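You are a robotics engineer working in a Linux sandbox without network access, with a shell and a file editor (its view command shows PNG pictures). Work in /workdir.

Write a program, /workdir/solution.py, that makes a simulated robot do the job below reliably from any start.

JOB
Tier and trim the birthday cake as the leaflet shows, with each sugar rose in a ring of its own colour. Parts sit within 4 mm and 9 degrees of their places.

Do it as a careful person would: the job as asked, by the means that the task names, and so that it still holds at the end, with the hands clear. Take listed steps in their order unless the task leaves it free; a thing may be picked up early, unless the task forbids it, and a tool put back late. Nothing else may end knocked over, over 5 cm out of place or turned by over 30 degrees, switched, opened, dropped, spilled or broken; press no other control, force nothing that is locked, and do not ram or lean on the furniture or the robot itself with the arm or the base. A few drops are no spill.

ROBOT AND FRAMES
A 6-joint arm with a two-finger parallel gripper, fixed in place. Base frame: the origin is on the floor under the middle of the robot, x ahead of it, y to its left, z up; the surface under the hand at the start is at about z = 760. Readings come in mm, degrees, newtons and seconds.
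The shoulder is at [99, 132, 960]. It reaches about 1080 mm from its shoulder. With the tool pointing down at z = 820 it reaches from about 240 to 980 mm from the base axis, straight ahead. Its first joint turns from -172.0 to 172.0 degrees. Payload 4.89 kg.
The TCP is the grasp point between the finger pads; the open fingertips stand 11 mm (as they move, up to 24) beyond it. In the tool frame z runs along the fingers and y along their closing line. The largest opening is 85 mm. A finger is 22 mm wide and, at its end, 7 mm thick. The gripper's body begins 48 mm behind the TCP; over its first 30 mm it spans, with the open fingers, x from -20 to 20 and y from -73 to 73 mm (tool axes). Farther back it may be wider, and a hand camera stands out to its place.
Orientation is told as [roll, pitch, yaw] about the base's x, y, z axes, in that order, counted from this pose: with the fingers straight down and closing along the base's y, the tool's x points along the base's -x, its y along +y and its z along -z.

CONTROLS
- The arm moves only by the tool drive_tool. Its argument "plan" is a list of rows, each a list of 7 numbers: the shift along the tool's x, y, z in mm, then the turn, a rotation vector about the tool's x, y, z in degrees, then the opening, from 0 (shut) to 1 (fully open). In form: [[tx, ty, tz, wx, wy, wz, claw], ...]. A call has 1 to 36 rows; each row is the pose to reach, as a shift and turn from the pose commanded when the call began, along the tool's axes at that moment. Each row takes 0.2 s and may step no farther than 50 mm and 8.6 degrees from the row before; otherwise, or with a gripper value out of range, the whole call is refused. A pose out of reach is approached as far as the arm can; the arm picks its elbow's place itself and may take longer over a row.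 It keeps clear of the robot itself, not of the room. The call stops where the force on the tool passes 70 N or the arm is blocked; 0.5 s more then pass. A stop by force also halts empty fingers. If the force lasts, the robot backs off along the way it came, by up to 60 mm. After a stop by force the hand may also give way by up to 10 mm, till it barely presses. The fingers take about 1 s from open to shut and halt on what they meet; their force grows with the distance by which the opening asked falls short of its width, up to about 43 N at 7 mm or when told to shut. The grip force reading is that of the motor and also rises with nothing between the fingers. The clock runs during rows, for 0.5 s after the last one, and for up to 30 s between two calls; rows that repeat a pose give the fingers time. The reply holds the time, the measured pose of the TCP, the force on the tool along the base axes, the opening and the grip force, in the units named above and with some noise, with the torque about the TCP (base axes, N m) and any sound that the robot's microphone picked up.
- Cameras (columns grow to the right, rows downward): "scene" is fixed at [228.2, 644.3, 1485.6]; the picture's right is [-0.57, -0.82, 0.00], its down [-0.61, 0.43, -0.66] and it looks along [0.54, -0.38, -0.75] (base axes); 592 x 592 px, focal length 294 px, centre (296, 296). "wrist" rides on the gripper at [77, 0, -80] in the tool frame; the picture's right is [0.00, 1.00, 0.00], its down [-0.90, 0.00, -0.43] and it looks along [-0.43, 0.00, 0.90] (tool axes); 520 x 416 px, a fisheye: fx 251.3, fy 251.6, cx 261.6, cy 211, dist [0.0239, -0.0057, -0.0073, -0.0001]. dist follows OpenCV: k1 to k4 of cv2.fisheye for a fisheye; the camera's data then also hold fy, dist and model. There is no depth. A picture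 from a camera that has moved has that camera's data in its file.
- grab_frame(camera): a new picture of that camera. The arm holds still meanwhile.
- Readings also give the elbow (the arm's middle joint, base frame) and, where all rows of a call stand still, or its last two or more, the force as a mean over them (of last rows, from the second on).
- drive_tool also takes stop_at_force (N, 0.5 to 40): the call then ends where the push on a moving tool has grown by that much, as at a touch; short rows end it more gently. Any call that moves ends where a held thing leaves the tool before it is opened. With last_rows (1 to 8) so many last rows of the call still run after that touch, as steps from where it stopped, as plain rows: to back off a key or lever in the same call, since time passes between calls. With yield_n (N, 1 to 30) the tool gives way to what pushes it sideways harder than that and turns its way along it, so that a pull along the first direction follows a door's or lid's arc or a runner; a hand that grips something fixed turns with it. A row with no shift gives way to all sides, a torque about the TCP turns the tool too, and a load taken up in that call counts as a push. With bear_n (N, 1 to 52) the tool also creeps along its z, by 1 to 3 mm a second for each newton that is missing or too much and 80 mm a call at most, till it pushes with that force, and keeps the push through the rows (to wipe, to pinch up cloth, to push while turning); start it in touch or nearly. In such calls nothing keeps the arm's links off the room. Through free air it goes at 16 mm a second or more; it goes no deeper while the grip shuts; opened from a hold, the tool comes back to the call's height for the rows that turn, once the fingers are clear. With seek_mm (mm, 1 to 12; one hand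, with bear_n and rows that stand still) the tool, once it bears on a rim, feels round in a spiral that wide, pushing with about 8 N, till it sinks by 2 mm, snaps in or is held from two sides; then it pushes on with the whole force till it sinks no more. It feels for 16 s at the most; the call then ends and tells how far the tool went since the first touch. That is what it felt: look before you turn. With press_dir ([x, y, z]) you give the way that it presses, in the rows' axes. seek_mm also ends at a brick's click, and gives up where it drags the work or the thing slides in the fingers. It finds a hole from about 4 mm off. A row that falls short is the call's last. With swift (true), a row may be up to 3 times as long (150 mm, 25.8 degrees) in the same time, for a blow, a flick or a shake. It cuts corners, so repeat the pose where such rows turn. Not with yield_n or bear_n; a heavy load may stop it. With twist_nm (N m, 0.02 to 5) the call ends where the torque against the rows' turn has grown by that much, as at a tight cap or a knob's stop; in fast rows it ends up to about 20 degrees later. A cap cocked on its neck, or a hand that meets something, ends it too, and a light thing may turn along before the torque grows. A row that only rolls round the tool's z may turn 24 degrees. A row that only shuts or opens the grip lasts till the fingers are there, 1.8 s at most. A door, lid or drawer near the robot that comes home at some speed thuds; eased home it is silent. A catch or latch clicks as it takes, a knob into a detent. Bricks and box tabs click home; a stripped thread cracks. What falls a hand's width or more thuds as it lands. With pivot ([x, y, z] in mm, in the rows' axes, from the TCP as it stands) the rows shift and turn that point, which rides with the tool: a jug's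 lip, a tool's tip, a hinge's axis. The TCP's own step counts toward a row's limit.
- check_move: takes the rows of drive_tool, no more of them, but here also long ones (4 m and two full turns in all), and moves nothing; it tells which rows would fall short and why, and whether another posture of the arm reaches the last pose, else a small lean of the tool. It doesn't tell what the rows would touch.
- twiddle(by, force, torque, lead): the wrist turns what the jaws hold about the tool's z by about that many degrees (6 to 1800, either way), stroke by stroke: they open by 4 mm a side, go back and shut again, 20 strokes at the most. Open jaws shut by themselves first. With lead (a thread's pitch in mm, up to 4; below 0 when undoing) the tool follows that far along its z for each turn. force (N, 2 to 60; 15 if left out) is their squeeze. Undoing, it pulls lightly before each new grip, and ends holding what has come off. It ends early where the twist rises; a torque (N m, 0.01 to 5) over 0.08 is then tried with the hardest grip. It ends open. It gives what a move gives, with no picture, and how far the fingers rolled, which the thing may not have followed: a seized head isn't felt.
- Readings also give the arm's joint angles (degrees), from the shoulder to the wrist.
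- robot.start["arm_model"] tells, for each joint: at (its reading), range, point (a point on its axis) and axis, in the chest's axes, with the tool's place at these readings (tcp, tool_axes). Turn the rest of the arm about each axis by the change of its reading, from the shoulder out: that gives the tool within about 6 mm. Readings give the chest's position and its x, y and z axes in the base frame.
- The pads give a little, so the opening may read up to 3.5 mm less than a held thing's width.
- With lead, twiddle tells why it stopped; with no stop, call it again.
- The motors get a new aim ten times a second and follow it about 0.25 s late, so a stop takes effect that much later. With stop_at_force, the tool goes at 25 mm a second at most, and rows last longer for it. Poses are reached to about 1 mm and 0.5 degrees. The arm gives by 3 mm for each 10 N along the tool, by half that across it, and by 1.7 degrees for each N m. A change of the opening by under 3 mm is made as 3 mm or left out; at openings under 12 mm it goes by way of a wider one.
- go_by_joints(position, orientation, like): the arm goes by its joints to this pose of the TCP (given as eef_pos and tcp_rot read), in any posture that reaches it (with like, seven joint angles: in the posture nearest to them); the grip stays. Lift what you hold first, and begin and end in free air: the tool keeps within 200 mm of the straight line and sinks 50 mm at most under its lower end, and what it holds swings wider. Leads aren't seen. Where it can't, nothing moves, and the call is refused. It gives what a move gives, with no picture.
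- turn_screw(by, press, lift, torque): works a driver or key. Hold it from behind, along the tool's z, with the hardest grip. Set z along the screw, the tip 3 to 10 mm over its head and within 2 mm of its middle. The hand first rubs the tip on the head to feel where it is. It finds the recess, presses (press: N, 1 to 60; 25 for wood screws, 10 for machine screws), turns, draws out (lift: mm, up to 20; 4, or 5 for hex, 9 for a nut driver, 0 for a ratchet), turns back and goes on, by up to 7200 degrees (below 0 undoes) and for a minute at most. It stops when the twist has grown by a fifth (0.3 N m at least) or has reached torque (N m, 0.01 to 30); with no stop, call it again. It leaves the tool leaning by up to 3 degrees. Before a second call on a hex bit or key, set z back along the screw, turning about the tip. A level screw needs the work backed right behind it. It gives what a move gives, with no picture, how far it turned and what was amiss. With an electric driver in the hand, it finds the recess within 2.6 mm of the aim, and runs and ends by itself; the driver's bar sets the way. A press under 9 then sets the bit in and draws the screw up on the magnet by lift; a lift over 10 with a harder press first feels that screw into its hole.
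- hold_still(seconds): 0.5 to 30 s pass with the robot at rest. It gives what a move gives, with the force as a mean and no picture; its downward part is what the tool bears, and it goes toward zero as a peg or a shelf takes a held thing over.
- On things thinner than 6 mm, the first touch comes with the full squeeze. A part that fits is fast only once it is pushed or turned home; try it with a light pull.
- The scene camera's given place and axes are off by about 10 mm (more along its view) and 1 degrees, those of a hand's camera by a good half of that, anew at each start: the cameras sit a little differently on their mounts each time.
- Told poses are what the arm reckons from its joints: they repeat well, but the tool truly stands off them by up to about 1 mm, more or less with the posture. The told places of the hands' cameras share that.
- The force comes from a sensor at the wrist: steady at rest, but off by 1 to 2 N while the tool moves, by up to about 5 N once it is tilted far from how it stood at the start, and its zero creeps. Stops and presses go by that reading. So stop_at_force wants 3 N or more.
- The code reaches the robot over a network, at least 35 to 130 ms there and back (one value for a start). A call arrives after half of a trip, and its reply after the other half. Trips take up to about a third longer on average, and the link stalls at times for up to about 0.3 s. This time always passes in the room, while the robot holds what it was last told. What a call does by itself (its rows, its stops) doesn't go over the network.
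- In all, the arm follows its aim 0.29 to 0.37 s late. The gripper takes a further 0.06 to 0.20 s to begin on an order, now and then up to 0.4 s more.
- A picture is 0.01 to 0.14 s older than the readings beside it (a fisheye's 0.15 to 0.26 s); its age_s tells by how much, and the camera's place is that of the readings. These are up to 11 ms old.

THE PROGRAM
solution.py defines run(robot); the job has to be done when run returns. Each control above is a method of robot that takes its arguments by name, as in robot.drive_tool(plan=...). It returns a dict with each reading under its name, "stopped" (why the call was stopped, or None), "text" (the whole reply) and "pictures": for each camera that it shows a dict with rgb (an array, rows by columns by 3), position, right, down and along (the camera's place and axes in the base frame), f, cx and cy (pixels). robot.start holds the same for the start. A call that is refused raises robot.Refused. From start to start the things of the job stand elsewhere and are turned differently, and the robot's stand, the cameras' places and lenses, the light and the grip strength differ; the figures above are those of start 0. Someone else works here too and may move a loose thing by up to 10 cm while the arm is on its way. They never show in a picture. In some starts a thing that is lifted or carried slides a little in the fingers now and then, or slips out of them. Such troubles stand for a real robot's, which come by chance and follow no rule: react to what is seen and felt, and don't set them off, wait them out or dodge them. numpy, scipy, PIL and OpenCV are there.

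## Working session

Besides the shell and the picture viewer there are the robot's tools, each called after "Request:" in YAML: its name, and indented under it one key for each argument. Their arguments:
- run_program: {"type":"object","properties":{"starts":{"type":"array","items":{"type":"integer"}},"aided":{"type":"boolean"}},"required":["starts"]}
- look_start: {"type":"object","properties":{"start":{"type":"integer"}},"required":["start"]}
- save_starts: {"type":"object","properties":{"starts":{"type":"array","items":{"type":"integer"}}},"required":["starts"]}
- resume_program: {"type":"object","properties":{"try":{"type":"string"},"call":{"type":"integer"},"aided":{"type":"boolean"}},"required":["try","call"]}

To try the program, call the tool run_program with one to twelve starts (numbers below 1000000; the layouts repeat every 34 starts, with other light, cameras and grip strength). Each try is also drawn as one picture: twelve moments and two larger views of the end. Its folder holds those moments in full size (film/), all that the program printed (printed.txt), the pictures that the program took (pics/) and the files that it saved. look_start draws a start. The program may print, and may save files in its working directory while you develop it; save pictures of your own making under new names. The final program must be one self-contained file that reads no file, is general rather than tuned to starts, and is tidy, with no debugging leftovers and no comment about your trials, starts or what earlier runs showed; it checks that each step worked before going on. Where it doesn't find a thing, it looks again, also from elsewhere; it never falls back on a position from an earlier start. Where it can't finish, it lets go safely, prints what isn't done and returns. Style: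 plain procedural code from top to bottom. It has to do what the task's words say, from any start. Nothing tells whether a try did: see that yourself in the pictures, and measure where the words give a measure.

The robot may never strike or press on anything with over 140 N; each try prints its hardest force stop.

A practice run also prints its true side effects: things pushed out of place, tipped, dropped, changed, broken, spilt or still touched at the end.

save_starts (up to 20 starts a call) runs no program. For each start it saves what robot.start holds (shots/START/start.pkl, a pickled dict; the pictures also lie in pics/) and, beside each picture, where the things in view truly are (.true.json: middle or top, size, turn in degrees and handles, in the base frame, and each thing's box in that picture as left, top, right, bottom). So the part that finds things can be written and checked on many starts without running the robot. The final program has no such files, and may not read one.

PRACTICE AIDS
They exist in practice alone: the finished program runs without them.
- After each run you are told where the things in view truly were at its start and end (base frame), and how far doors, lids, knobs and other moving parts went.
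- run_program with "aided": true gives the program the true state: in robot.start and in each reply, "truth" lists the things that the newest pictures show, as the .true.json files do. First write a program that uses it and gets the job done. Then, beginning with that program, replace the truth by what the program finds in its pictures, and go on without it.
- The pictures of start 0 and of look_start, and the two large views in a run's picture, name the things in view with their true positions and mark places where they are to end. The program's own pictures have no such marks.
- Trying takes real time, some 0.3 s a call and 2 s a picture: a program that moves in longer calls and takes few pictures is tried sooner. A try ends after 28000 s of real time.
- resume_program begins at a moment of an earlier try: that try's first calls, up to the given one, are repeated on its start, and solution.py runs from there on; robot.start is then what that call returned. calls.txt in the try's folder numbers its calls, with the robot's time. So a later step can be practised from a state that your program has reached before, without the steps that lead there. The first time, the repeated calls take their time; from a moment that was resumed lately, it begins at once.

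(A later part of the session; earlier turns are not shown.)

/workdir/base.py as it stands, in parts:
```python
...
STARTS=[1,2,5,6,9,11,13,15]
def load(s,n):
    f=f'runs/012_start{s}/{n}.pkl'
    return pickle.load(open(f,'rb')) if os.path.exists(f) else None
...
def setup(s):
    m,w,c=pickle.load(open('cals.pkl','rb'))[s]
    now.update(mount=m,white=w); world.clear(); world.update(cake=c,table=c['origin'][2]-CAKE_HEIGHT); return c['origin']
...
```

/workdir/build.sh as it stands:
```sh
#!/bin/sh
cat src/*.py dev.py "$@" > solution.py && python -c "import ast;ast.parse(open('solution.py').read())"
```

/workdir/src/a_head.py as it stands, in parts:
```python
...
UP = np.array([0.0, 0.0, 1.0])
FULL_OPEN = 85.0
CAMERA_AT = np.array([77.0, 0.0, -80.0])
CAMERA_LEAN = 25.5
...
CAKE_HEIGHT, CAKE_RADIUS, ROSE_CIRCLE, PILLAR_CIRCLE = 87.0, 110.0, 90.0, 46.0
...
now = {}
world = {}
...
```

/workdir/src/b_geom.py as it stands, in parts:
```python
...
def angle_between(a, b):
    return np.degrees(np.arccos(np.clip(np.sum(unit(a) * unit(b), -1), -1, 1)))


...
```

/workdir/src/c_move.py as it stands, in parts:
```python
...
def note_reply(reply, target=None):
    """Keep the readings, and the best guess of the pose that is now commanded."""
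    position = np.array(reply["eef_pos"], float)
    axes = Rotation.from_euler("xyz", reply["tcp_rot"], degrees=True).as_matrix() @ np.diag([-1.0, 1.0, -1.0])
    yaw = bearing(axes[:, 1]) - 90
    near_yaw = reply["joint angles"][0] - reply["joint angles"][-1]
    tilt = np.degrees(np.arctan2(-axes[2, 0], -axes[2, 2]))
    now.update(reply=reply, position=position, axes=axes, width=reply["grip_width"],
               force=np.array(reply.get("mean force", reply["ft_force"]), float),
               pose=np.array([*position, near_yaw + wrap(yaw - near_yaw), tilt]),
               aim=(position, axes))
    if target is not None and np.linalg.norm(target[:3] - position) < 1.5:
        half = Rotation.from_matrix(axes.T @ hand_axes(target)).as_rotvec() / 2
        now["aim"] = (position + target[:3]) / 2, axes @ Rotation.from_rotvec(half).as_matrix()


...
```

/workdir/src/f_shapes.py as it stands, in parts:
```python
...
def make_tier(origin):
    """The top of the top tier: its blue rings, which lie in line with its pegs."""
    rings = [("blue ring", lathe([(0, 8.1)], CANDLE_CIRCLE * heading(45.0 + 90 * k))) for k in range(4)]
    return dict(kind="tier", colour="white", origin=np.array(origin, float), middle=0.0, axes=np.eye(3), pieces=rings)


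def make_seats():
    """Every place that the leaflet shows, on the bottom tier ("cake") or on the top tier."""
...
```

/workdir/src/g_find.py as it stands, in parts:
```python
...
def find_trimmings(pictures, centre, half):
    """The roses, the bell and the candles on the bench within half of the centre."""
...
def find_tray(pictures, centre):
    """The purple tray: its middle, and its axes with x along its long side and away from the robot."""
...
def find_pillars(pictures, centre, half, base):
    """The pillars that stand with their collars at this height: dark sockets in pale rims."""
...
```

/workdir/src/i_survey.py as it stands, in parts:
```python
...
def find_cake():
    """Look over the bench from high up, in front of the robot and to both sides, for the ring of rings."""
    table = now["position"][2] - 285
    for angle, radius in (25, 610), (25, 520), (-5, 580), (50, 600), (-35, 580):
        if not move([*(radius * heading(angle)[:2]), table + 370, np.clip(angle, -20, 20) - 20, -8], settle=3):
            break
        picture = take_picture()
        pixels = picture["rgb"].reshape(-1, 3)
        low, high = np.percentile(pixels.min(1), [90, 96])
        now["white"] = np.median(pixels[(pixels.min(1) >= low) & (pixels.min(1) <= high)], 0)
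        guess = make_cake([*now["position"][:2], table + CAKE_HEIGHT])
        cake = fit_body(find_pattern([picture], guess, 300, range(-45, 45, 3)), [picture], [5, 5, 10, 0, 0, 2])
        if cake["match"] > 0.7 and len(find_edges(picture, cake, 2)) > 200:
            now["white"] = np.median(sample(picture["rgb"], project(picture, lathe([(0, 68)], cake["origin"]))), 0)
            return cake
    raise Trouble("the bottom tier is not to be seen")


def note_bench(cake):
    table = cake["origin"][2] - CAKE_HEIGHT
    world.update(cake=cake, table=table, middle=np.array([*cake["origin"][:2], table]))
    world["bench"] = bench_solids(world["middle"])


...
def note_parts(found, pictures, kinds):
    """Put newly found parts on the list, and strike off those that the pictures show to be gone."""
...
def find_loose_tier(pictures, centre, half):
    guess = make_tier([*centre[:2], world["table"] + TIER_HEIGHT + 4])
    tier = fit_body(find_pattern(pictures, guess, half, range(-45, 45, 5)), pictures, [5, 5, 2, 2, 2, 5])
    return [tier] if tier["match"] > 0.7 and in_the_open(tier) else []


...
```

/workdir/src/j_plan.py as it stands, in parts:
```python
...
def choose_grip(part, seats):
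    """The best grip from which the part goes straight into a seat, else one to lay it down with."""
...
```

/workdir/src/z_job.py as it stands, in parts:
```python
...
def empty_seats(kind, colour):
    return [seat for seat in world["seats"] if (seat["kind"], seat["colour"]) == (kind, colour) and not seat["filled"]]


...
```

```bash
cd /workdir && python - <<'E'
import pickle
for s in range(24):
    d=pickle.load(open(f'/workdir/shots/{s}/start.pkl','rb')); print(d['tcp_rot'],round(d['joint angles'][-1]),end=' ')
s=open('/workdir/src/i_survey.py').read()
s=s.replace("    table = now[\"position\"][2] - 285\n","").replace("table + 370, np.clip(angle, -20, 20) - 20, -8]","BENCH_TOP + 370, angle - 25, -8]").replace('*now["position"][:2], table + CAKE_HEIGHT','*now["position"][:2], BENCH_TOP + CAKE_HEIGHT')
open('/workdir/src/i_survey.py','w').write(s)
s=open('/workdir/src/a_head.py').read()
s=s.replace("FULL_OPEN = 85.0\n","BENCH_TOP = 760.0\nFULL_OPEN = 85.0\n")
open('/workdir/src/a_head.py','w').write(s)
E
cat > x9.py <<'E'
# offline check of the planners on the dataset
exec(open('base.py').read())
def log(*a): pass
for s in STARTS:
    C=setup(s); world.update(tray=None,rack=[],parts=[],seats=make_seats()); note_bench(world['cake'])
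    now.update(held=None,pose=np.array([600,0,1000,0,0.]),width=85)
    pics=[p for p in [load(s,f's{k}') for k in range(4)] if p]
    world['tray']=find_tray(pics,C+[40,-340,0]); note_parts(find_trimmings(pics,C+[40,-340,0],260),pics,())
    for i,t in enumerate(load(s,'L')):
        pics=[p for p in [load(s,f'r{i}_{k}') for k in range(3)] if p]
        note_parts(find_trimmings(pics,np.array(t['centre']),30),pics,('rose','bell'))
    pics=[p for p in [load(s,n) for n in ('p0','p1')] if p]
    world['parts']+=find_pillars(pics,C+[100,290,0],160,world['table']+56)+find_loose_tier([load(s,'k0'),load(s,'over')],C+[20,300,0],220)
    world['tier']=dict(make_tier(C+110*UP),axes=world['cake']['axes'])
    print(s,len(world['parts']))
    for q in list(world['parts']):
        if s not in (1,5) and q['kind']=='rose' and q['axes'][2,2]>.99: continue
        if s not in (1,5) and q['kind'] in('candle',): continue
        t=time.time()
        try: g=choose_grip(q,empty_seats(q['kind'],q['colour'])); r='y%.0f t%.0f w%.0f sl%.0f room%.1f %s'%(*g['pose'][3:],g['width'],g['slant'],g['room'],'' if g['direct'] else 'LAY')
        except Trouble as e: r='NONE'
        print('   ',q['kind'][:4],(q['origin']-C).round().astype(int)[:2],'T%.0f'%angle_between(q['axes'][:,2],UP),r,'%.1fs'%(time.time()-t))
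E
python x9.py
```

```text
[0.0, 0.0, 0.1] -16 [-0.1, -0.1, 0.0] 15 [0.0, 0.0, 0.0] 24 [-0.1, 0.0, -0.1] -43 [0.0, 0.0, 0.0] 44 [0.0, 0.0, 0.0] 30 [-0.1, 0.0, 0.0] -42 [0.0, 0.0, 0.0] -61 [0.0, 0.0, 0.1] 48 [0.0, 0.0, 0.0] -38 [0.0, 0.0, 0.1] 3 [0.1, -0.1, -0.2] -54 [0.1, -0.1, 0.0] 6 [0.1, 0.0, 0.0] 55 [0.1, 0.0, 0.0] -12 [0.0, 0.0, 0.1] -6 [0.0, -0.1, 0.0] 12 [0.0, -0.1, 0.0] 0 [0.0, 0.0, 0.1] 46 [0.0, 0.0, 0.0] 38 [0.0, -0.1, 0.1] 40 [0.0, 0.0, 0.0] -25 [0.0, 0.0, 0.1] -48 [0.0, -0.1, 0.1] -7 1 18
    cand [  90 -373] T0 y0 t20 w11 sl20 room11.4  1.1s
    cand [  91 -319] T0 y0 t20 w11 sl20 room11.4  1.1s
    rose [ -43 -209] T0 y0 t0 w27 sl0 room4.5  1.0s
    rose [ -99 -263] T0 y0 t0 w27 sl0 room6.1  1.1s
    rose [ -98 -209] T0 y0 t0 w27 sl0 room6.0  1.0s
    cand [  91 -265] T0 y0 t20 w11 sl20 room10.5  1.1s
    cand [  92 -210] T0 y0 t20 w11 sl20 room11.3  1.0s
    rose [ 125 -348] T0 y0 t0 w27 sl0 room5.4  1.0s
    rose [ -99 -317] T0 y0 t0 w27 sl0 room4.1  1.0s
    rose [-143 -346] T0 y0 t0 w27 sl0 room12.0  1.0s
    rose [ 183 -300] T0 y0 t0 w27 sl0 room12.0  1.0s
    bell [  27 -349] T0 y-45 t10 w28 sl10 room7.6  0.4s
    rose [  48 -385] T141 y-14 t40 w6 sl-101 room2.6 LAY 0.3s
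    pill [ 98 204] T0 y0 t20 w23 sl20 room11.8  0.9s
    pill [ 99 260] T0 y0 t20 w23 sl20 room11.9  0.9s
    pill [ 99 316] T0 y0 t20 w23 sl20 room12.0  0.8s
    pill [ 99 372] T0 y0 t20 w23 sl20 room12.0  0.8s
    tier [-79 339] T0 y9 t0 w16 sl-0 room12.0  0.2s
2 18
    rose [-136 -224] T93 y1 t25 w6 sl118 room2.0 LAY 0.4s
    rose [-189 -401] T140 y16 t-10 w27 sl130 room4.8 LAY 0.8s
    bell [  36 -345] T0 y0 t0 w28 sl0 room10.8  0.4s
    pill [ 97 204] T0 y0 t20 w23 sl20 room11.8  0.8s
    pill [ 98 260] T0 y0 t20 w23 sl20 room11.9  0.9s
    pill [ 99 316] T0 y15 t20 w23 sl20 room7.7  0.8s
    pill [100 372] T0 y15 t30 w23 sl30 room5.6  0.8s
    tier [-41 270] T1 y-1 t0 w16 sl0 room12.0  0.2s
5 18
    cand [  98 -383] T0 y0 t20 w11 sl20 room11.2  0.8s
    cand [  97 -329] T0 y0 t20 w11 sl20 room10.6  0.9s
    rose [ 186 -333] T0 y0 t0 w27 sl0 room12.0  0.8s
    rose [ -39 -222] T0 y0 t0 w27 sl0 room5.6  1.0s
    rose [ -38 -276] T0 y0 t0 w27 sl0 room5.5  1.0s
    rose [ -36 -384] T0 y0 t0 w27 sl0 room4.9  0.9s
    rose [ -94 -224] T0 y0 t0 w27 sl0 room4.6  1.0s
    cand [  96 -275] T0 y0 t20 w11 sl20 room11.7  1.0s
    cand [  96 -221] T0 y0 t20 w11 sl20 room10.9  0.9s
    rose [-161 -414] T179 y0 t40 w27 sl-139 room3.9 LAY 1.0s
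    rose [-178 -293] T140 y-99 t5 w27 sl-135 room4.9 LAY 0.6s
    rose [  19 -368] T0 y0 t0 w27 sl0 room12.0  1.1s
    bell [  49 -300] T0 y0 t0 w28 sl0 room10.7  0.4s
    pill [ 97 205] T0 y0 t20 w23 sl20 room11.9  0.9s
    pill [ 98 260] T0 y0 t20 w23 sl20 room11.8  0.9s
    pill [ 98 316] T0 y0 t20 w23 sl20 room11.8  0.8s
    pill [ 99 372] T0 y0 t20 w23 sl20 room12.0  0.8s
    tier [-80 352] T0 y31 t0 w16 sl0 room12.0  0.2s
6 18
    rose [-167 -376] T141 y55 t45 w6 sl-96 room5.1 LAY 0.3s
    bell [ 176 -339] T0 y0 t0 w28 sl0 room4.5  0.4s
    pill [ 98 205] T0 y0 t20 w23 sl20 room11.7  0.9s
    pill [ 98 260] T0 y0 t20 w23 sl20 room11.7  0.9s
    pill [ 99 316] T0 y0 t20 w23 sl20 room12.0  0.9s
    pill [100 372] T0 y0 t20 w23 sl20 room12.0  0.9s
    tier [-120  324] T2 y6 t0 w16 sl-2 room12.0  0.2s
9 18
    rose [-178 -285] T179 y-60 t30 w6 sl-150 room12.0 LAY 1.4s
    rose [-183 -365] T141 y-47 t-45 w6 sl96 room7.3 LAY 0.4s
    bell [  12 -316] T0 y0 t0 w28 sl0 room11.0  0.5s
    pill [ 97 204] T0 y0 t20 w23 sl20 room11.9  1.0s
    pill [ 99 260] T0 y0 t20 w23 sl20 room11.9  1.0s
    pill [ 99 316] T0 y0 t20 w23 sl20 room12.0  0.9s
    pill [ 99 372] T0 y0 t20 w23 sl20 room12.0  0.8s
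    tier [-43 270] T0 y-1 t0 w16 sl-0 room12.0  0.2s
11 18
    rose [ 201 -387] T179 y15 t30 w6 sl-151 room7.3 LAY 1.0s
    rose [-145 -264] T98 y0 t-10 w27 sl-108 room4.5 LAY 0.3s
    rose [-139 -392] T89 y-4 t-15 w27 sl74 room0.8 LAY 0.3s
    bell [  25 -291] T0 y0 t0 w28 sl0 room10.9  0.5s
    pill [ 97 204] T0 y0 t20 w23 sl20 room11.6  0.9s
    pill [ 98 259] T0 y0 t20 w23 sl20 room11.6  1.0s
    pill [ 99 315] T0 y0 t20 w23 sl20 room11.9  1.0s
    pill [101 371] T0 y0 t20 w23 sl20 room12.0  0.8s
    tier [-76 348] T0 y44 t0 w16 sl-0 room12.0  0.2s
13 18
    rose [ 277 -332] T89 y11 t25 w27 sl-64 room4.5  2.0s
    rose [ 179 -324] T141 y31 t-5 w27 sl-146 room5.0 LAY 0.5s
    rose [-176 -377] T180 y60 t30 w6 sl-150 room12.0 LAY 1.1s
    bell [  16 -380] T0 y-60 t0 w28 sl0 room4.7  0.6s
    pill [ 97 204] T0 y0 t20 w23 sl20 room11.8  1.0s
    pill [ 98 260] T0 y0 t20 w23 sl20 room11.8  0.9s
    pill [ 99 316] T0 y0 t20 w23 sl20 room12.0  0.8s
    pill [100 373] T0 y0 t20 w23 sl20 room12.0  0.8s
    tier [-40 269] T0 y-1 t0 w16 sl0 room12.0  0.2s
15 18
    rose [ 163 -460] T140 y-50 t0 w27 sl-140 room5.2 LAY 0.5s
    rose [-180 -388] T179 y60 t30 w27 sl-150 room3.3 LAY 1.1s
    bell [ 191 -321] T0 y0 t0 w28 sl0 room5.8  0.4s
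    pill [ 96 205] T0 y0 t20 w23 sl20 room11.7  1.0s
    pill [ 97 260] T0 y0 t20 w23 sl20 room11.8  1.0s
    pill [ 99 316] T0 y0 t20 w23 sl20 room12.0  0.9s
    pill [ 99 372] T0 y0 t20 w23 sl20 room12.0  0.9s
    tier [-44 373] T1 y-43 t0 w16 sl0 room12.0  0.2s
```

```bash
cd /workdir && ./build.sh
```

```text
(no output)
```

Request:
run_program:
  starts: [0,2,5,11]
  aided: true

```text
start 0: the program ran to its end; ended at 592 s after 303 calls; force stops 0; side effects: tc bell is still touched; picture: runs/013_start0/film.png
truly, at the start (base frame, mm): bottom cake tier middle [670.0, 337.0, 803.0], turned -91.0 degrees; sugar rose middle [573.0, 130.0, 789.0], turned -91.0 degrees; sugar rose middle [526.0, 18.0, 775.0], turned 85.0 degrees; sugar rose middle [627.0, 75.0, 789.0], turned -91.0 degrees; sugar rose middle [695.0, 38.0, 784.0], turned 26.0 degrees; sugar rose middle [697.0, -34.0, 784.0], turned -76.0 degrees; sugar rose middle [571.0, -32.0, 789.0], turned -91.0 degrees; sugar rose middle [628.0, 129.0, 789.0], turned -91.0 degrees; sugar rose middle [626.0, 21.0, 789.0], turned -91.0 degrees; cake pillar middle [770.0, 710.0, 819.0], turned -91.0 degrees; cake pillar middle [769.0, 654.0, 819.0], turned -91.0 degrees; cake pillar middle [768.0, 598.0, 819.0], turned -91.0 degrees; cake pillar middle [768.0, 542.0, 819.0], turned -91.0 degrees; top cake tier middle [556.0, 632.0, 812.0], turned 129.0 degrees; cake bell middle [865.0, -27.0, 785.0], turned 19.0 degrees; cake candle middle [763.0, 128.0, 807.0], turned -91.0 degrees
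truly, at the end (base frame, mm): bottom cake tier middle [670.0, 337.0, 803.0], turned -91.0 degrees; sugar rose middle [608.0, 403.0, 846.0], turned -90.0 degrees; sugar rose middle [605.0, 275.0, 846.0], turned 128.0 degrees; sugar rose middle [734.0, 401.0, 846.0], turned 24.0 degrees; sugar rose middle [668.0, 249.0, 846.0], turned -76.0 degrees; sugar rose middle [671.0, 428.0, 846.0], turned -91.0 degrees; sugar rose middle [580.0, 340.0, 846.0], turned -90.0 degrees; cake pillar middle [639.0, 371.0, 849.0], turned -86.0 degrees; top cake tier middle [670.0, 339.0, 940.0], turned 89.0 degrees; cake bell middle [866.0, -27.0, 835.0], turned 19.0 degrees; cake candle middle [763.0, 128.0, 807.0], turned -91.0 degrees; cake candle middle [762.0, 74.0, 807.0], turned -91.0 degrees; cake candle middle [762.0, 20.0, 807.0], turned -91.0 degrees; cake candle middle [761.0, -34.0, 807.0], turned -91.0 degrees; decoration tray middle [667.0, 48.0, 775.0], turned -91.0 degrees; cake leaflet middle [940.0, 335.0, 893.0], turned -91.0 degrees
Setback: there is no clear way.
Stopped: there is no place to lay the part down.
Not done: bell, candles.

start 2: the program ran to its end; ended at 654 s after 337 calls; force stops 0; side effects: tc bell is still touched; picture: runs/013_start2/film.png
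truly, at the start (base frame, mm): bottom cake tier middle [670.0, 337.0, 803.0], turned -91.0 degrees; sugar rose middle [573.0, 130.0, 789.0], turned -91.0 degrees; sugar rose middle [571.0, 22.0, 789.0], turned -91.0 degrees; sugar rose middle [533.0, 114.0, 777.0], turned -89.0 degrees; sugar rose middle [842.0, -36.0, 780.0], turned -144.0 degrees; sugar rose middle [572.0, 76.0, 789.0], turned -91.0 degrees; sugar rose middle [481.0, -63.0, 780.0], turned -87.0 degrees; sugar rose middle [628.0, 129.0, 789.0], turned -91.0 degrees; sugar rose middle [843.0, 50.0, 780.0], turned -133.0 degrees; cake pillar middle [770.0, 710.0, 819.0], turned -91.0 degrees; cake pillar middle [769.0, 654.0, 819.0], turned -91.0 degrees; cake pillar middle [769.0, 598.0, 819.0], turned -91.0 degrees; cake pillar middle [768.0, 542.0, 819.0], turned -91.0 degrees; top cake tier middle [629.0, 607.0, 812.0], turned -91.0 degrees; cake bell middle [706.0, -7.0, 789.0], turned -80.0 degrees; cake candle middle [763.0, 127.0, 807.0], turned -91.0 degrees
truly, at the end (base frame, mm): bottom cake tier middle [670.0, 337.0, 803.0], turned -91.0 degrees; sugar rose middle [734.0, 274.0, 846.0], turned -91.0 degrees; sugar rose middle [605.0, 275.0, 846.0], turned -90.0 degrees; sugar rose middle [580.0, 339.0, 846.0], turned -90.0 degrees; cake bell middle [705.0, -7.0, 840.0], turned -80.0 degrees; cake candle middle [763.0, 127.0, 807.0], turned -91.0 degrees; cake candle middle [762.0, 73.0, 807.0], turned -91.0 degrees; cake candle middle [761.0, -35.0, 807.0], turned -91.0 degrees; decoration tray middle [667.0, 47.0, 775.0], turned -91.0 degrees; grocery carton back bottom flap middle [561.0, 124.0, 522.0], turned to 0.0 degrees (shut 90.0, open 0.0); cake leaflet middle [940.0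, 334.0, 893.0], turned -91.0 degrees
truly, parts that move: grocery carton back bottom flap turns from 90 (shut) to 0 (open) degrees: 0 at the start, 0 to 0 on the way, 0 at the end
Setback: there is no clear way.
Stopped: there is no place to lay the part down.
Not done: bell, candles.

start 5: the program ran to its end; ended at 689 s after 343 calls; force stops 0; side effects: tc bell is still touched; picture: runs/013_start5/film.png
truly, at the start (base frame, mm): bottom cake tier middle [741.0, 195.0, 803.0], turned -91.0 degrees; sugar rose middle [648.0, -26.0, 789.0], turned -89.0 degrees; sugar rose middle [580.0, -218.0, 780.0], turned 178.0 degrees; sugar rose middle [703.0, -80.0, 789.0], turned -89.0 degrees; sugar rose middle [704.0, -188.0, 789.0], turned -89.0 degrees; sugar rose middle [563.0, -97.0, 780.0], turned -151.0 degrees; sugar rose middle [760.0, -171.0, 784.0], turned 48.0 degrees; sugar rose middle [703.0, -26.0, 789.0], turned -89.0 degrees; sugar rose middle [928.0, -137.0, 780.0], turned 66.0 degrees; cake pillar middle [841.0, 569.0, 819.0], turned -91.0 degrees; cake pillar middle [840.0, 513.0, 819.0], turned -91.0 degrees; cake pillar middle [839.0, 457.0, 819.0], turned -91.0 degrees; cake pillar middle [839.0, 401.0, 819.0], turned -91.0 degrees; top cake tier middle [664.0, 549.0, 812.0], turned 31.0 degrees; cake bell middle [790.0, -104.0, 789.0], turned 77.0 degrees; cake candle middle [838.0, -24.0, 807.0], turned -89.0 degrees
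truly, at the end (base frame, mm): bottom cake tier middle [741.0, 195.0, 803.0], turned -91.0 degrees; sugar rose middle [678.0, 261.0, 846.0], turned -90.0 degrees; sugar rose middle [805.0, 259.0, 846.0], turned 105.0 degrees; sugar rose middle [804.0, 132.0, 846.0], turned -90.0 degrees; sugar rose middle [676.0, 134.0, 846.0], turned -89.0 degrees; sugar rose middle [831.0, 195.0, 846.0], turned 138.0 degrees; sugar rose middle [650.0, 197.0, 846.0], turned 45.0 degrees; sugar rose middle [742.0, 286.0, 846.0], turned 67.0 degrees; cake pillar middle [709.0, 229.0, 849.0], turned -92.0 degrees; top cake tier middle [742.0, 196.0, 940.0], turned -1.0 degrees; cake bell middle [790.0, -103.0, 839.0], turned 77.0 degrees; cake candle middle [838.0, -24.0, 807.0], turned -89.0 degrees; cake candle middle [838.0, -78.0, 807.0], turned -89.0 degrees; cake candle middle [839.0, -132.0, 807.0], turned -89.0 degrees; cake candle middle [839.0, -186.0, 807.0], turned -89.0 degrees; decoration tray middle [743.0, -106.0, 775.0], turned -89.0 degrees
Setback: there is no clear way.
Stopped: there is no place to lay the part down.
Not done: bell, candles.

start 11: the program ran to its end; ended at 690 s after 362 calls; force stops 0; side effects: tc bell is still touched; picture: runs/013_start11/film.png
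truly, at the start (base frame, mm): bottom cake tier middle [600.0, 195.0, 803.0], turned -91.0 degrees; sugar rose middle [502.0, -12.0, 789.0], turned -91.0 degrees; sugar rose middle [501.0, -120.0, 789.0], turned -91.0 degrees; sugar rose middle [556.0, -66.0, 789.0], turned -91.0 degrees; sugar rose middle [802.0, -189.0, 780.0], turned -160.0 degrees; sugar rose middle [456.0, -67.0, 775.0], turned 97.0 degrees; sugar rose middle [460.0, -195.0, 777.0], turned 85.0 degrees; sugar rose middle [557.0, -12.0, 789.0], turned -91.0 degrees; sugar rose middle [595.0, -169.0, 784.0], turned 75.0 degrees; cake pillar middle [699.0, 569.0, 819.0], turned -91.0 degrees; cake pillar middle [698.0, 513.0, 819.0], turned -91.0 degrees; cake pillar middle [698.0, 457.0, 819.0], turned -91.0 degrees; cake pillar middle [697.0, 401.0, 819.0], turned -91.0 degrees; top cake tier middle [521.0, 545.0, 812.0], turned -45.0 degrees; cake bell middle [624.0, -94.0, 789.0], turned -91.0 degrees; cake candle middle [692.0, -14.0, 807.0], turned -91.0 degrees
truly, at the end (base frame, mm): bottom cake tier middle [599.0, 195.0, 803.0], turned -91.0 degrees; sugar rose middle [536.0, 134.0, 846.0], turned -91.0 degrees; sugar rose middle [537.0, 260.0, 846.0], turned -103.0 degrees; sugar rose middle [663.0, 259.0, 846.0], turned 105.0 degrees; sugar rose middle [601.0, 287.0, 846.0], turned -89.0 degrees; sugar rose middle [510.0, 197.0, 846.0], turned 76.0 degrees; cake pillar middle [568.0, 229.0, 849.0], turned -90.0 degrees; top cake tier middle [599.0, 196.0, 940.0], turned -91.0 degrees; cake bell middle [624.0, -94.0, 839.0], turned -91.0 degrees; cake candle middle [692.0, -14.0, 807.0], turned -91.0 degrees; cake candle middle [691.0, -68.0, 807.0], turned -91.0 degrees; cake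 candle middle [691.0, -122.0, 807.0], turned -91.0 degrees; cake candle middle [690.0, -176.0, 807.0], turned -91.0 degrees; decoration tray middle [596.0, -94.0, 775.0], turned -91.0 degrees; grocery carton back bottom flap middle [490.0, -18.0, 522.0], turned to 0.0 degrees (shut 90.0, open 0.0); cake leaflet middle [869.0, 193.0, 893.0], turned -91.0 degrees
truly, parts that move: grocery carton back bottom flap turns from 90 (shut) to 0 (open) degrees: 0 at the start, 0 to 0 on the way, 0 at the end
Setback: there is no clear way.
Stopped: there is no place to lay the part down.
Not done: bell, candles.
```

```bash
cd /workdir; ls; wc -l src/*.py dev.py; cat src/a_head.py src/b_geom.py src/c_move.py
```

```text
base.py
build.sh
cal0.npy
cal4.npy
cal7.npy
cals.pkl
cam.py
dev.py
e1.py
e2.py
e3.py
e4.py
lib0.py
meas.py
pics
pk.py
runs
sheet.py
shots
solution.py
src
start0
t1.py
t2.py
t3.py
t4.py
t5.py
t6.py
tab.py
tab2.py
up.py
v
x1.py
x2.py
x3.py
x4.py
x5.py
x6.py
x7.py
x8.py
x9.py
   45 src/a_head.py
  170 src/b_geom.py
   69 src/c_move.py
   59 src/d_cam.py
  149 src/e_fit.py
  107 src/f_shapes.py
  107 src/g_find.py
   82 src/h_travel.py
  154 src/i_survey.py
  132 src/j_plan.py
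  156 src/k_handle.py
   68 src/z_job.py
   24 dev.py
 1322 total
"""Tier and trim the birthday cake in the leaflet's order: pink roses, yellow roses,
pillars, top tier, bell, candles.

Lengths are in mm, angles in degrees. A hand pose is [x, y, z, yaw, tilt]: the fingers
always close along a level line, yaw is the way the hand camera faces, and a positive
tilt points the fingers that way, which brings the camera low.
"""
import cv2
import numpy as np
from scipy import ndimage
from scipy.optimize import least_squares
from scipy.spatial.transform import Rotation

cv2.setNumThreads(1)

UP = np.array([0.0, 0.0, 1.0])
BENCH_TOP = 760.0
FULL_OPEN = 85.0
CAMERA_AT = np.array([77.0, 0.0, -80.0])
CAMERA_LEAN = 25.5

# The arm: link lengths and the joint ranges that are used.
UPPER_ARM, FOREARM, WRIST_SIDE, WRIST_LINK, HAND_LENGTH = 425.0, 392.0, 134.0, 100.0, 242.0
JOINT_LOW = np.array([-160.0, -85.0, 14.0, -55.0, 24.0, -168.0])
JOINT_HIGH = np.array([160.0, 105.0, 158.0, 215.0, 156.0, 168.0])

# The two tiers.
CAKE_HEIGHT, CAKE_RADIUS, ROSE_CIRCLE, PILLAR_CIRCLE = 87.0, 110.0, 90.0, 46.0
TIER_HEIGHT, TIER_RADIUS, TIER_PEG, CANDLE_CIRCLE, DOWEL_HEIGHT = 65.0, 55.0, 11.0, 41.1, 30.0
PILLAR_HEIGHT = 56.0

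# Each colour as ranges of (lowest hue, highest hue, least saturation).
COLOURS = {"pink": [(-42, 1, 0.19)], "yellow": [(34, 64, 0.5), (43, 66, 0.24)], "brass": [(-30, 58, 0.45)],
           "blue": [(-168, -141, 0.22)], "purple": [(-105, -62, 0.2)],
           "pink ring": [(-48, 4, 0.11)], "yellow ring": [(38, 70, 0.2)], "blue ring": [(-172, -138, 0.11)]}

# What is known of the robot and the bench; filled in as the job goes on.
now = {}
world = {}


class Trouble(Exception):
    """A step did not work; the message says why."""


# ---------------------------------------------------------------- geometry

def unit(v):
    v = np.asarray(v, float)
    return v / np.maximum(np.linalg.norm(v, axis=-1, keepdims=True), 1e-9)


def heading(angle):
    """Level unit vectors at these angles from the base's x."""
    a = np.radians(angle)
    return np.stack([np.cos(a), np.sin(a), np.zeros_like(a)], -1)


def bearing(v):
    return np.degrees(np.arctan2(v[..., 1], v[..., 0]))


def wrap(angle, period=360.0):
    return (angle + period / 2) % period - period / 2


def angle_between(a, b):
    return np.degrees(np.arccos(np.clip(np.sum(unit(a) * unit(b), -1), -1, 1)))


def turn_z(angle):
    return Rotation.from_euler("z", angle, degrees=True).as_matrix()


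def across(axis):
    """Two unit vectors at right angles to the axis and to each other."""
    u = unit(np.cross(axis, UP if abs(axis[2]) < 0.9 else [1.0, 0.0, 0.0]))
    return u, np.cross(axis, u)


def hand_axes(pose):
    """The tool's x, y and z as columns, for one pose or for many."""
    pose = np.asarray(pose, float)
    ahead, tilt = heading(pose[..., 3]), np.radians(pose[..., 4:5])
    x = -np.cos(tilt) * ahead - np.sin(tilt) * UP
    z = np.sin(tilt) * ahead - np.cos(tilt) * UP
    return np.stack([x, np.cross(z, x), z], -1)


def grid(*values):
    """Every combination of the values, one to a row."""
    return np.stack(np.meshgrid(*values, indexing="ij"), -1).reshape(-1, len(values)).astype(float)


# ---------------------------------------------------------------- the robot's body

def arm_posture(poses):
    """For many poses: whether the arm reaches them, and points along its wrist and forearm."""
    axes = hand_axes(poses)
    z = axes[..., 2]
    wrist = poses[:, :3] - HAND_LENGTH * z
    rel = wrist - now["shoulder"]
    flat = np.maximum(np.hypot(rel[:, 0], rel[:, 1]), WRIST_SIDE + 1)
    q1 = bearing(rel) - np.degrees(np.arcsin(WRIST_SIDE / flat))
    out, side = heading(q1), heading(q1 + 90)
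    lean = np.arctan2(-np.sum(z * out, 1), -z[:, 2])
    link = np.cos(lean)[:, None] * out - np.sin(lean)[:, None] * UP
    knuckle = wrist - WRIST_LINK * link
    r, h = np.sum((knuckle - now["shoulder"]) * out, 1), knuckle[:, 2] - now["shoulder"][2]
    bend = np.arccos(np.clip((r * r + h * h - UPPER_ARM ** 2 - FOREARM ** 2) / (2 * UPPER_ARM * FOREARM), -1, 1))
    q2 = np.arctan2(r, h) - np.arctan2(FOREARM * np.sin(bend), UPPER_ARM + FOREARM * np.cos(bend))
    roll = np.degrees(np.arctan2(np.sum(link * axes[..., 1], 1), -np.sum(link * axes[..., 0], 1)))
    roll = q1 - poses[:, 3] + wrap(roll - (q1 - poses[:, 3]))
    joints = np.column_stack([q1, np.degrees(q2), np.degrees(bend), np.degrees(q2 + bend - lean),
                              angle_between(z, side), roll])
    reached = np.all((joints > JOINT_LOW) & (joints < JOINT_HIGH), 1)
    elbow = now["shoulder"] + UPPER_ARM * (np.sin(q2)[:, None] * out + np.cos(q2)[:, None] * UP)
    end = knuckle - (WRIST_SIDE - 7) * side
    points = [wrist, wrist - 25 * z, knuckle, knuckle - 20 * link, (knuckle + end) / 2, end,
              0.8 * end + 0.2 * elbow, 0.6 * end + 0.4 * elbow]
    return reached, np.stack(points, 1)


def finger_reach(opening):
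    """How far the fingertips stand beyond the TCP; they swing on a 57 mm link."""
    return np.sqrt(57.0 ** 2 - (opening / 2 - 6) ** 2) - 33.0


def finger_balls(opening):
    """Both fingers as balls [x, y, z, radius] in the tool frame."""
    y, tip = opening / 2, finger_reach(opening)
    balls = [[x, y + 3.5, tip - back, 3.5] for x in (-7.5, -2.5, 2.5, 7.5) for back in (3.5, 9.5)]
    balls += [[x, y + 3.5, tip - back, 3.8] for x in (-7.5, 7.5) for back in (16, 23, 30)]
    balls += [[x, y + out, tip - 0.5, 0.5] for x in (-10.5, 10.5) for out in (0.5, 6.5)]
    balls += [[0, y + 6, tip - back, 6.5] for back in (14, 24)]
    balls += [[x, y + 8, tip - 42, 8.5] for x in (-11, 0, 11)]
    balls += [[x, y + 25, tip - 48, 9] for x in (-6, 6)]
    balls += [[x, y / 2 + 10, tip / 2 - 48, 10] for x in (-10, 10)]
    balls += [[x, y / 2 + 39, tip / 2 - 52, 12] for x in (-7, 7)]
    balls = np.array(balls)
    return np.vstack([balls, balls * [1, -1, 1, 1]])


def hand_balls(opening):
    """Fingers, gripper body and camera as balls in the tool frame."""
    body = [[0, y, -68, 20] for y in (-53, -27, 0, 27, 53)]
    body += [[0, 0, z, 41] for z in (-103, -130, -160, -195)]
    body += [[82, 0, -91, 27], [55, 0, -108, 16]]
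    return np.vstack([finger_balls(opening), body])


# ---------------------------------------------------------------- clearance

def box(centre, half, axes):
    return "box", np.array(centre, float), np.array(half, float), axes


def rod(start, end, radius):
    return "rod", np.array(start, float), np.array(end, float), radius


def drum(top, radius, height):
    return "drum", np.array(top, float), radius, height


def distance_to(solid, points):
    """Signed distance from the points to a box, a rod with round ends or an upright drum."""
    kind, origin, a, b = solid
    rel = points - origin
    if kind == "rod":
        line = a - origin
        share = np.clip(rel @ line / max(line @ line, 1e-6), 0, 1)
        return np.linalg.norm(rel - share[..., None] * line, axis=-1) - b
    if kind == "box":
        over = np.abs(rel @ b) - a
    else:
        over = np.stack([np.hypot(rel[..., 0], rel[..., 1]) - a, np.abs(rel[..., 2] + b / 2) - b / 2], -1)
    return np.linalg.norm(np.maximum(over, 0), axis=-1) + np.minimum(over.max(-1), 0)


def gap(poses, balls, solids, limit=40.0):
    """The least distance, up to limit, between balls that ride on the tool and the solids."""
    points = poses[:, None, :3] + balls[:, :3] @ hand_axes(poses).transpose(0, 2, 1)
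    return ball_gap(points, balls[:, 3], solids, limit)


def ball_gap(points, radii, solids, limit):
    least = np.full(len(points), limit)
    middle = points.mean(0)
    spread = np.linalg.norm(points - middle, axis=-1).max(0) + radii + limit
    for solid in solids:
        near = distance_to(solid, middle) < spread
        if near.any():
            least = np.minimum(least, (distance_to(solid, points[:, near]) - radii[near]).min(1))
    return least


def clearance(poses, opening, solids, load=None, limit=40.0):
    """The room left at each pose; very negative where the arm does not reach.

    The bulky parts, whose shape is known less well than the fingers', count as 6 mm thicker.
    """
    poses = np.atleast_2d(np.asarray(poses, float))
    reached, arm = arm_posture(poses)
    room = np.full(len(poses), -1000.0)
    if reached.any():
        balls = hand_balls(opening)
        balls[balls[:, 3] > 15, 3] += 6
        if load is not None:
            balls = np.vstack([balls, load])
        room[reached] = np.minimum(gap(poses[reached], balls, solids, limit),
                                   ball_gap(arm[reached], np.full(arm.shape[1], 62.0), solids, limit))
    return room


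# ---------------------------------------------------------------- moving

def note_reply(reply, target=None):
    """Keep the readings, and the best guess of the pose that is now commanded."""
    position = np.array(reply["eef_pos"], float)
    axes = Rotation.from_euler("xyz", reply["tcp_rot"], degrees=True).as_matrix() @ np.diag([-1.0, 1.0, -1.0])
    yaw = bearing(axes[:, 1]) - 90
    near_yaw = reply["joint angles"][0] - reply["joint angles"][-1]
    tilt = np.degrees(np.arctan2(-axes[2, 0], -axes[2, 2]))
    now.update(reply=reply, position=position, axes=axes, width=reply["grip_width"],
               force=np.array(reply.get("mean force", reply["ft_force"]), float),
               pose=np.array([*position, near_yaw + wrap(yaw - near_yaw), tilt]),
               aim=(position, axes))
    if target is not None and np.linalg.norm(target[:3] - position) < 1.5:
        half = Rotation.from_matrix(axes.T @ hand_axes(target)).as_rotvec() / 2
        now["aim"] = (position + target[:3]) / 2, axes @ Rotation.from_rotvec(half).as_matrix()


def steps_along(start, end, step, turn=8.0):
    """Poses from start to end, no more than step mm and turn degrees apart, eased at both ends."""
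    change = end - start
    rows = max(np.linalg.norm(change[:3]) / step, np.hypot(change[3], change[4]) / turn)
    count = int(np.ceil(rows))
    weights = np.ones(max(count, 1)) if count < 3 else np.array([0.4] + [1.0] * count + [0.4])
    return start + np.cumsum(weights)[:, None] / weights.sum() * change


def send(poses, **options):
    """Drive through the poses, in as many calls as it takes. False if a call was stopped."""
    poses = list(poses)
    while poses:
        count = min(len(poses), 36)
        while count > 1 and max(np.hypot(*(p[3:] - now["pose"][3:])) for p in poses[:count]) > 160:
            count -= 1
        part, poses = np.array(poses[:count]), poses[count:]
        position, axes = now["aim"]
        shifts = (part[:, :3] - position) @ axes
        turns = Rotation.from_matrix(axes.T @ hand_axes(part)).as_rotvec(degrees=True)
        plan = np.column_stack([shifts, turns, np.full(count, now["opening"] / FULL_OPEN)])
        reply = now["robot"].drive_tool(plan=plan.tolist(), **options)
        short = np.linalg.norm(part[-1, :3] - position) < 80
        note_reply(reply, part[-1] if short and not reply["stopped"] else None)
        if reply["stopped"] or np.linalg.norm(part[-1, :3] - now["position"]) > 12:
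            return False
    return True


def move(*waypoints, step=45.0, settle=2, **options):
    """Go through the waypoints in straight lines. False if the move was stopped."""
    poses, last = [], now["pose"]
    for waypoint in waypoints:
        waypoint = np.array(waypoint, float)
        poses += list(steps_along(last, waypoint, step, 7.6))
        last = waypoint
    return send(poses + [last] * settle, **options)


def set_fingers(opening):
    """Open or shut the fingers where the hand stands."""
    now["opening"] = float(np.clip(opening, 0, FULL_OPEN))
    aim = now["aim"]
    note_reply(now["robot"].drive_tool(plan=[[0, 0, 0, 0, 0, 0, now["opening"] / FULL_OPEN]] * 3))
    now["aim"] = aim


def raised(pose, by):
    return np.array(pose, float) + [0, 0, by, 0, 0]
```

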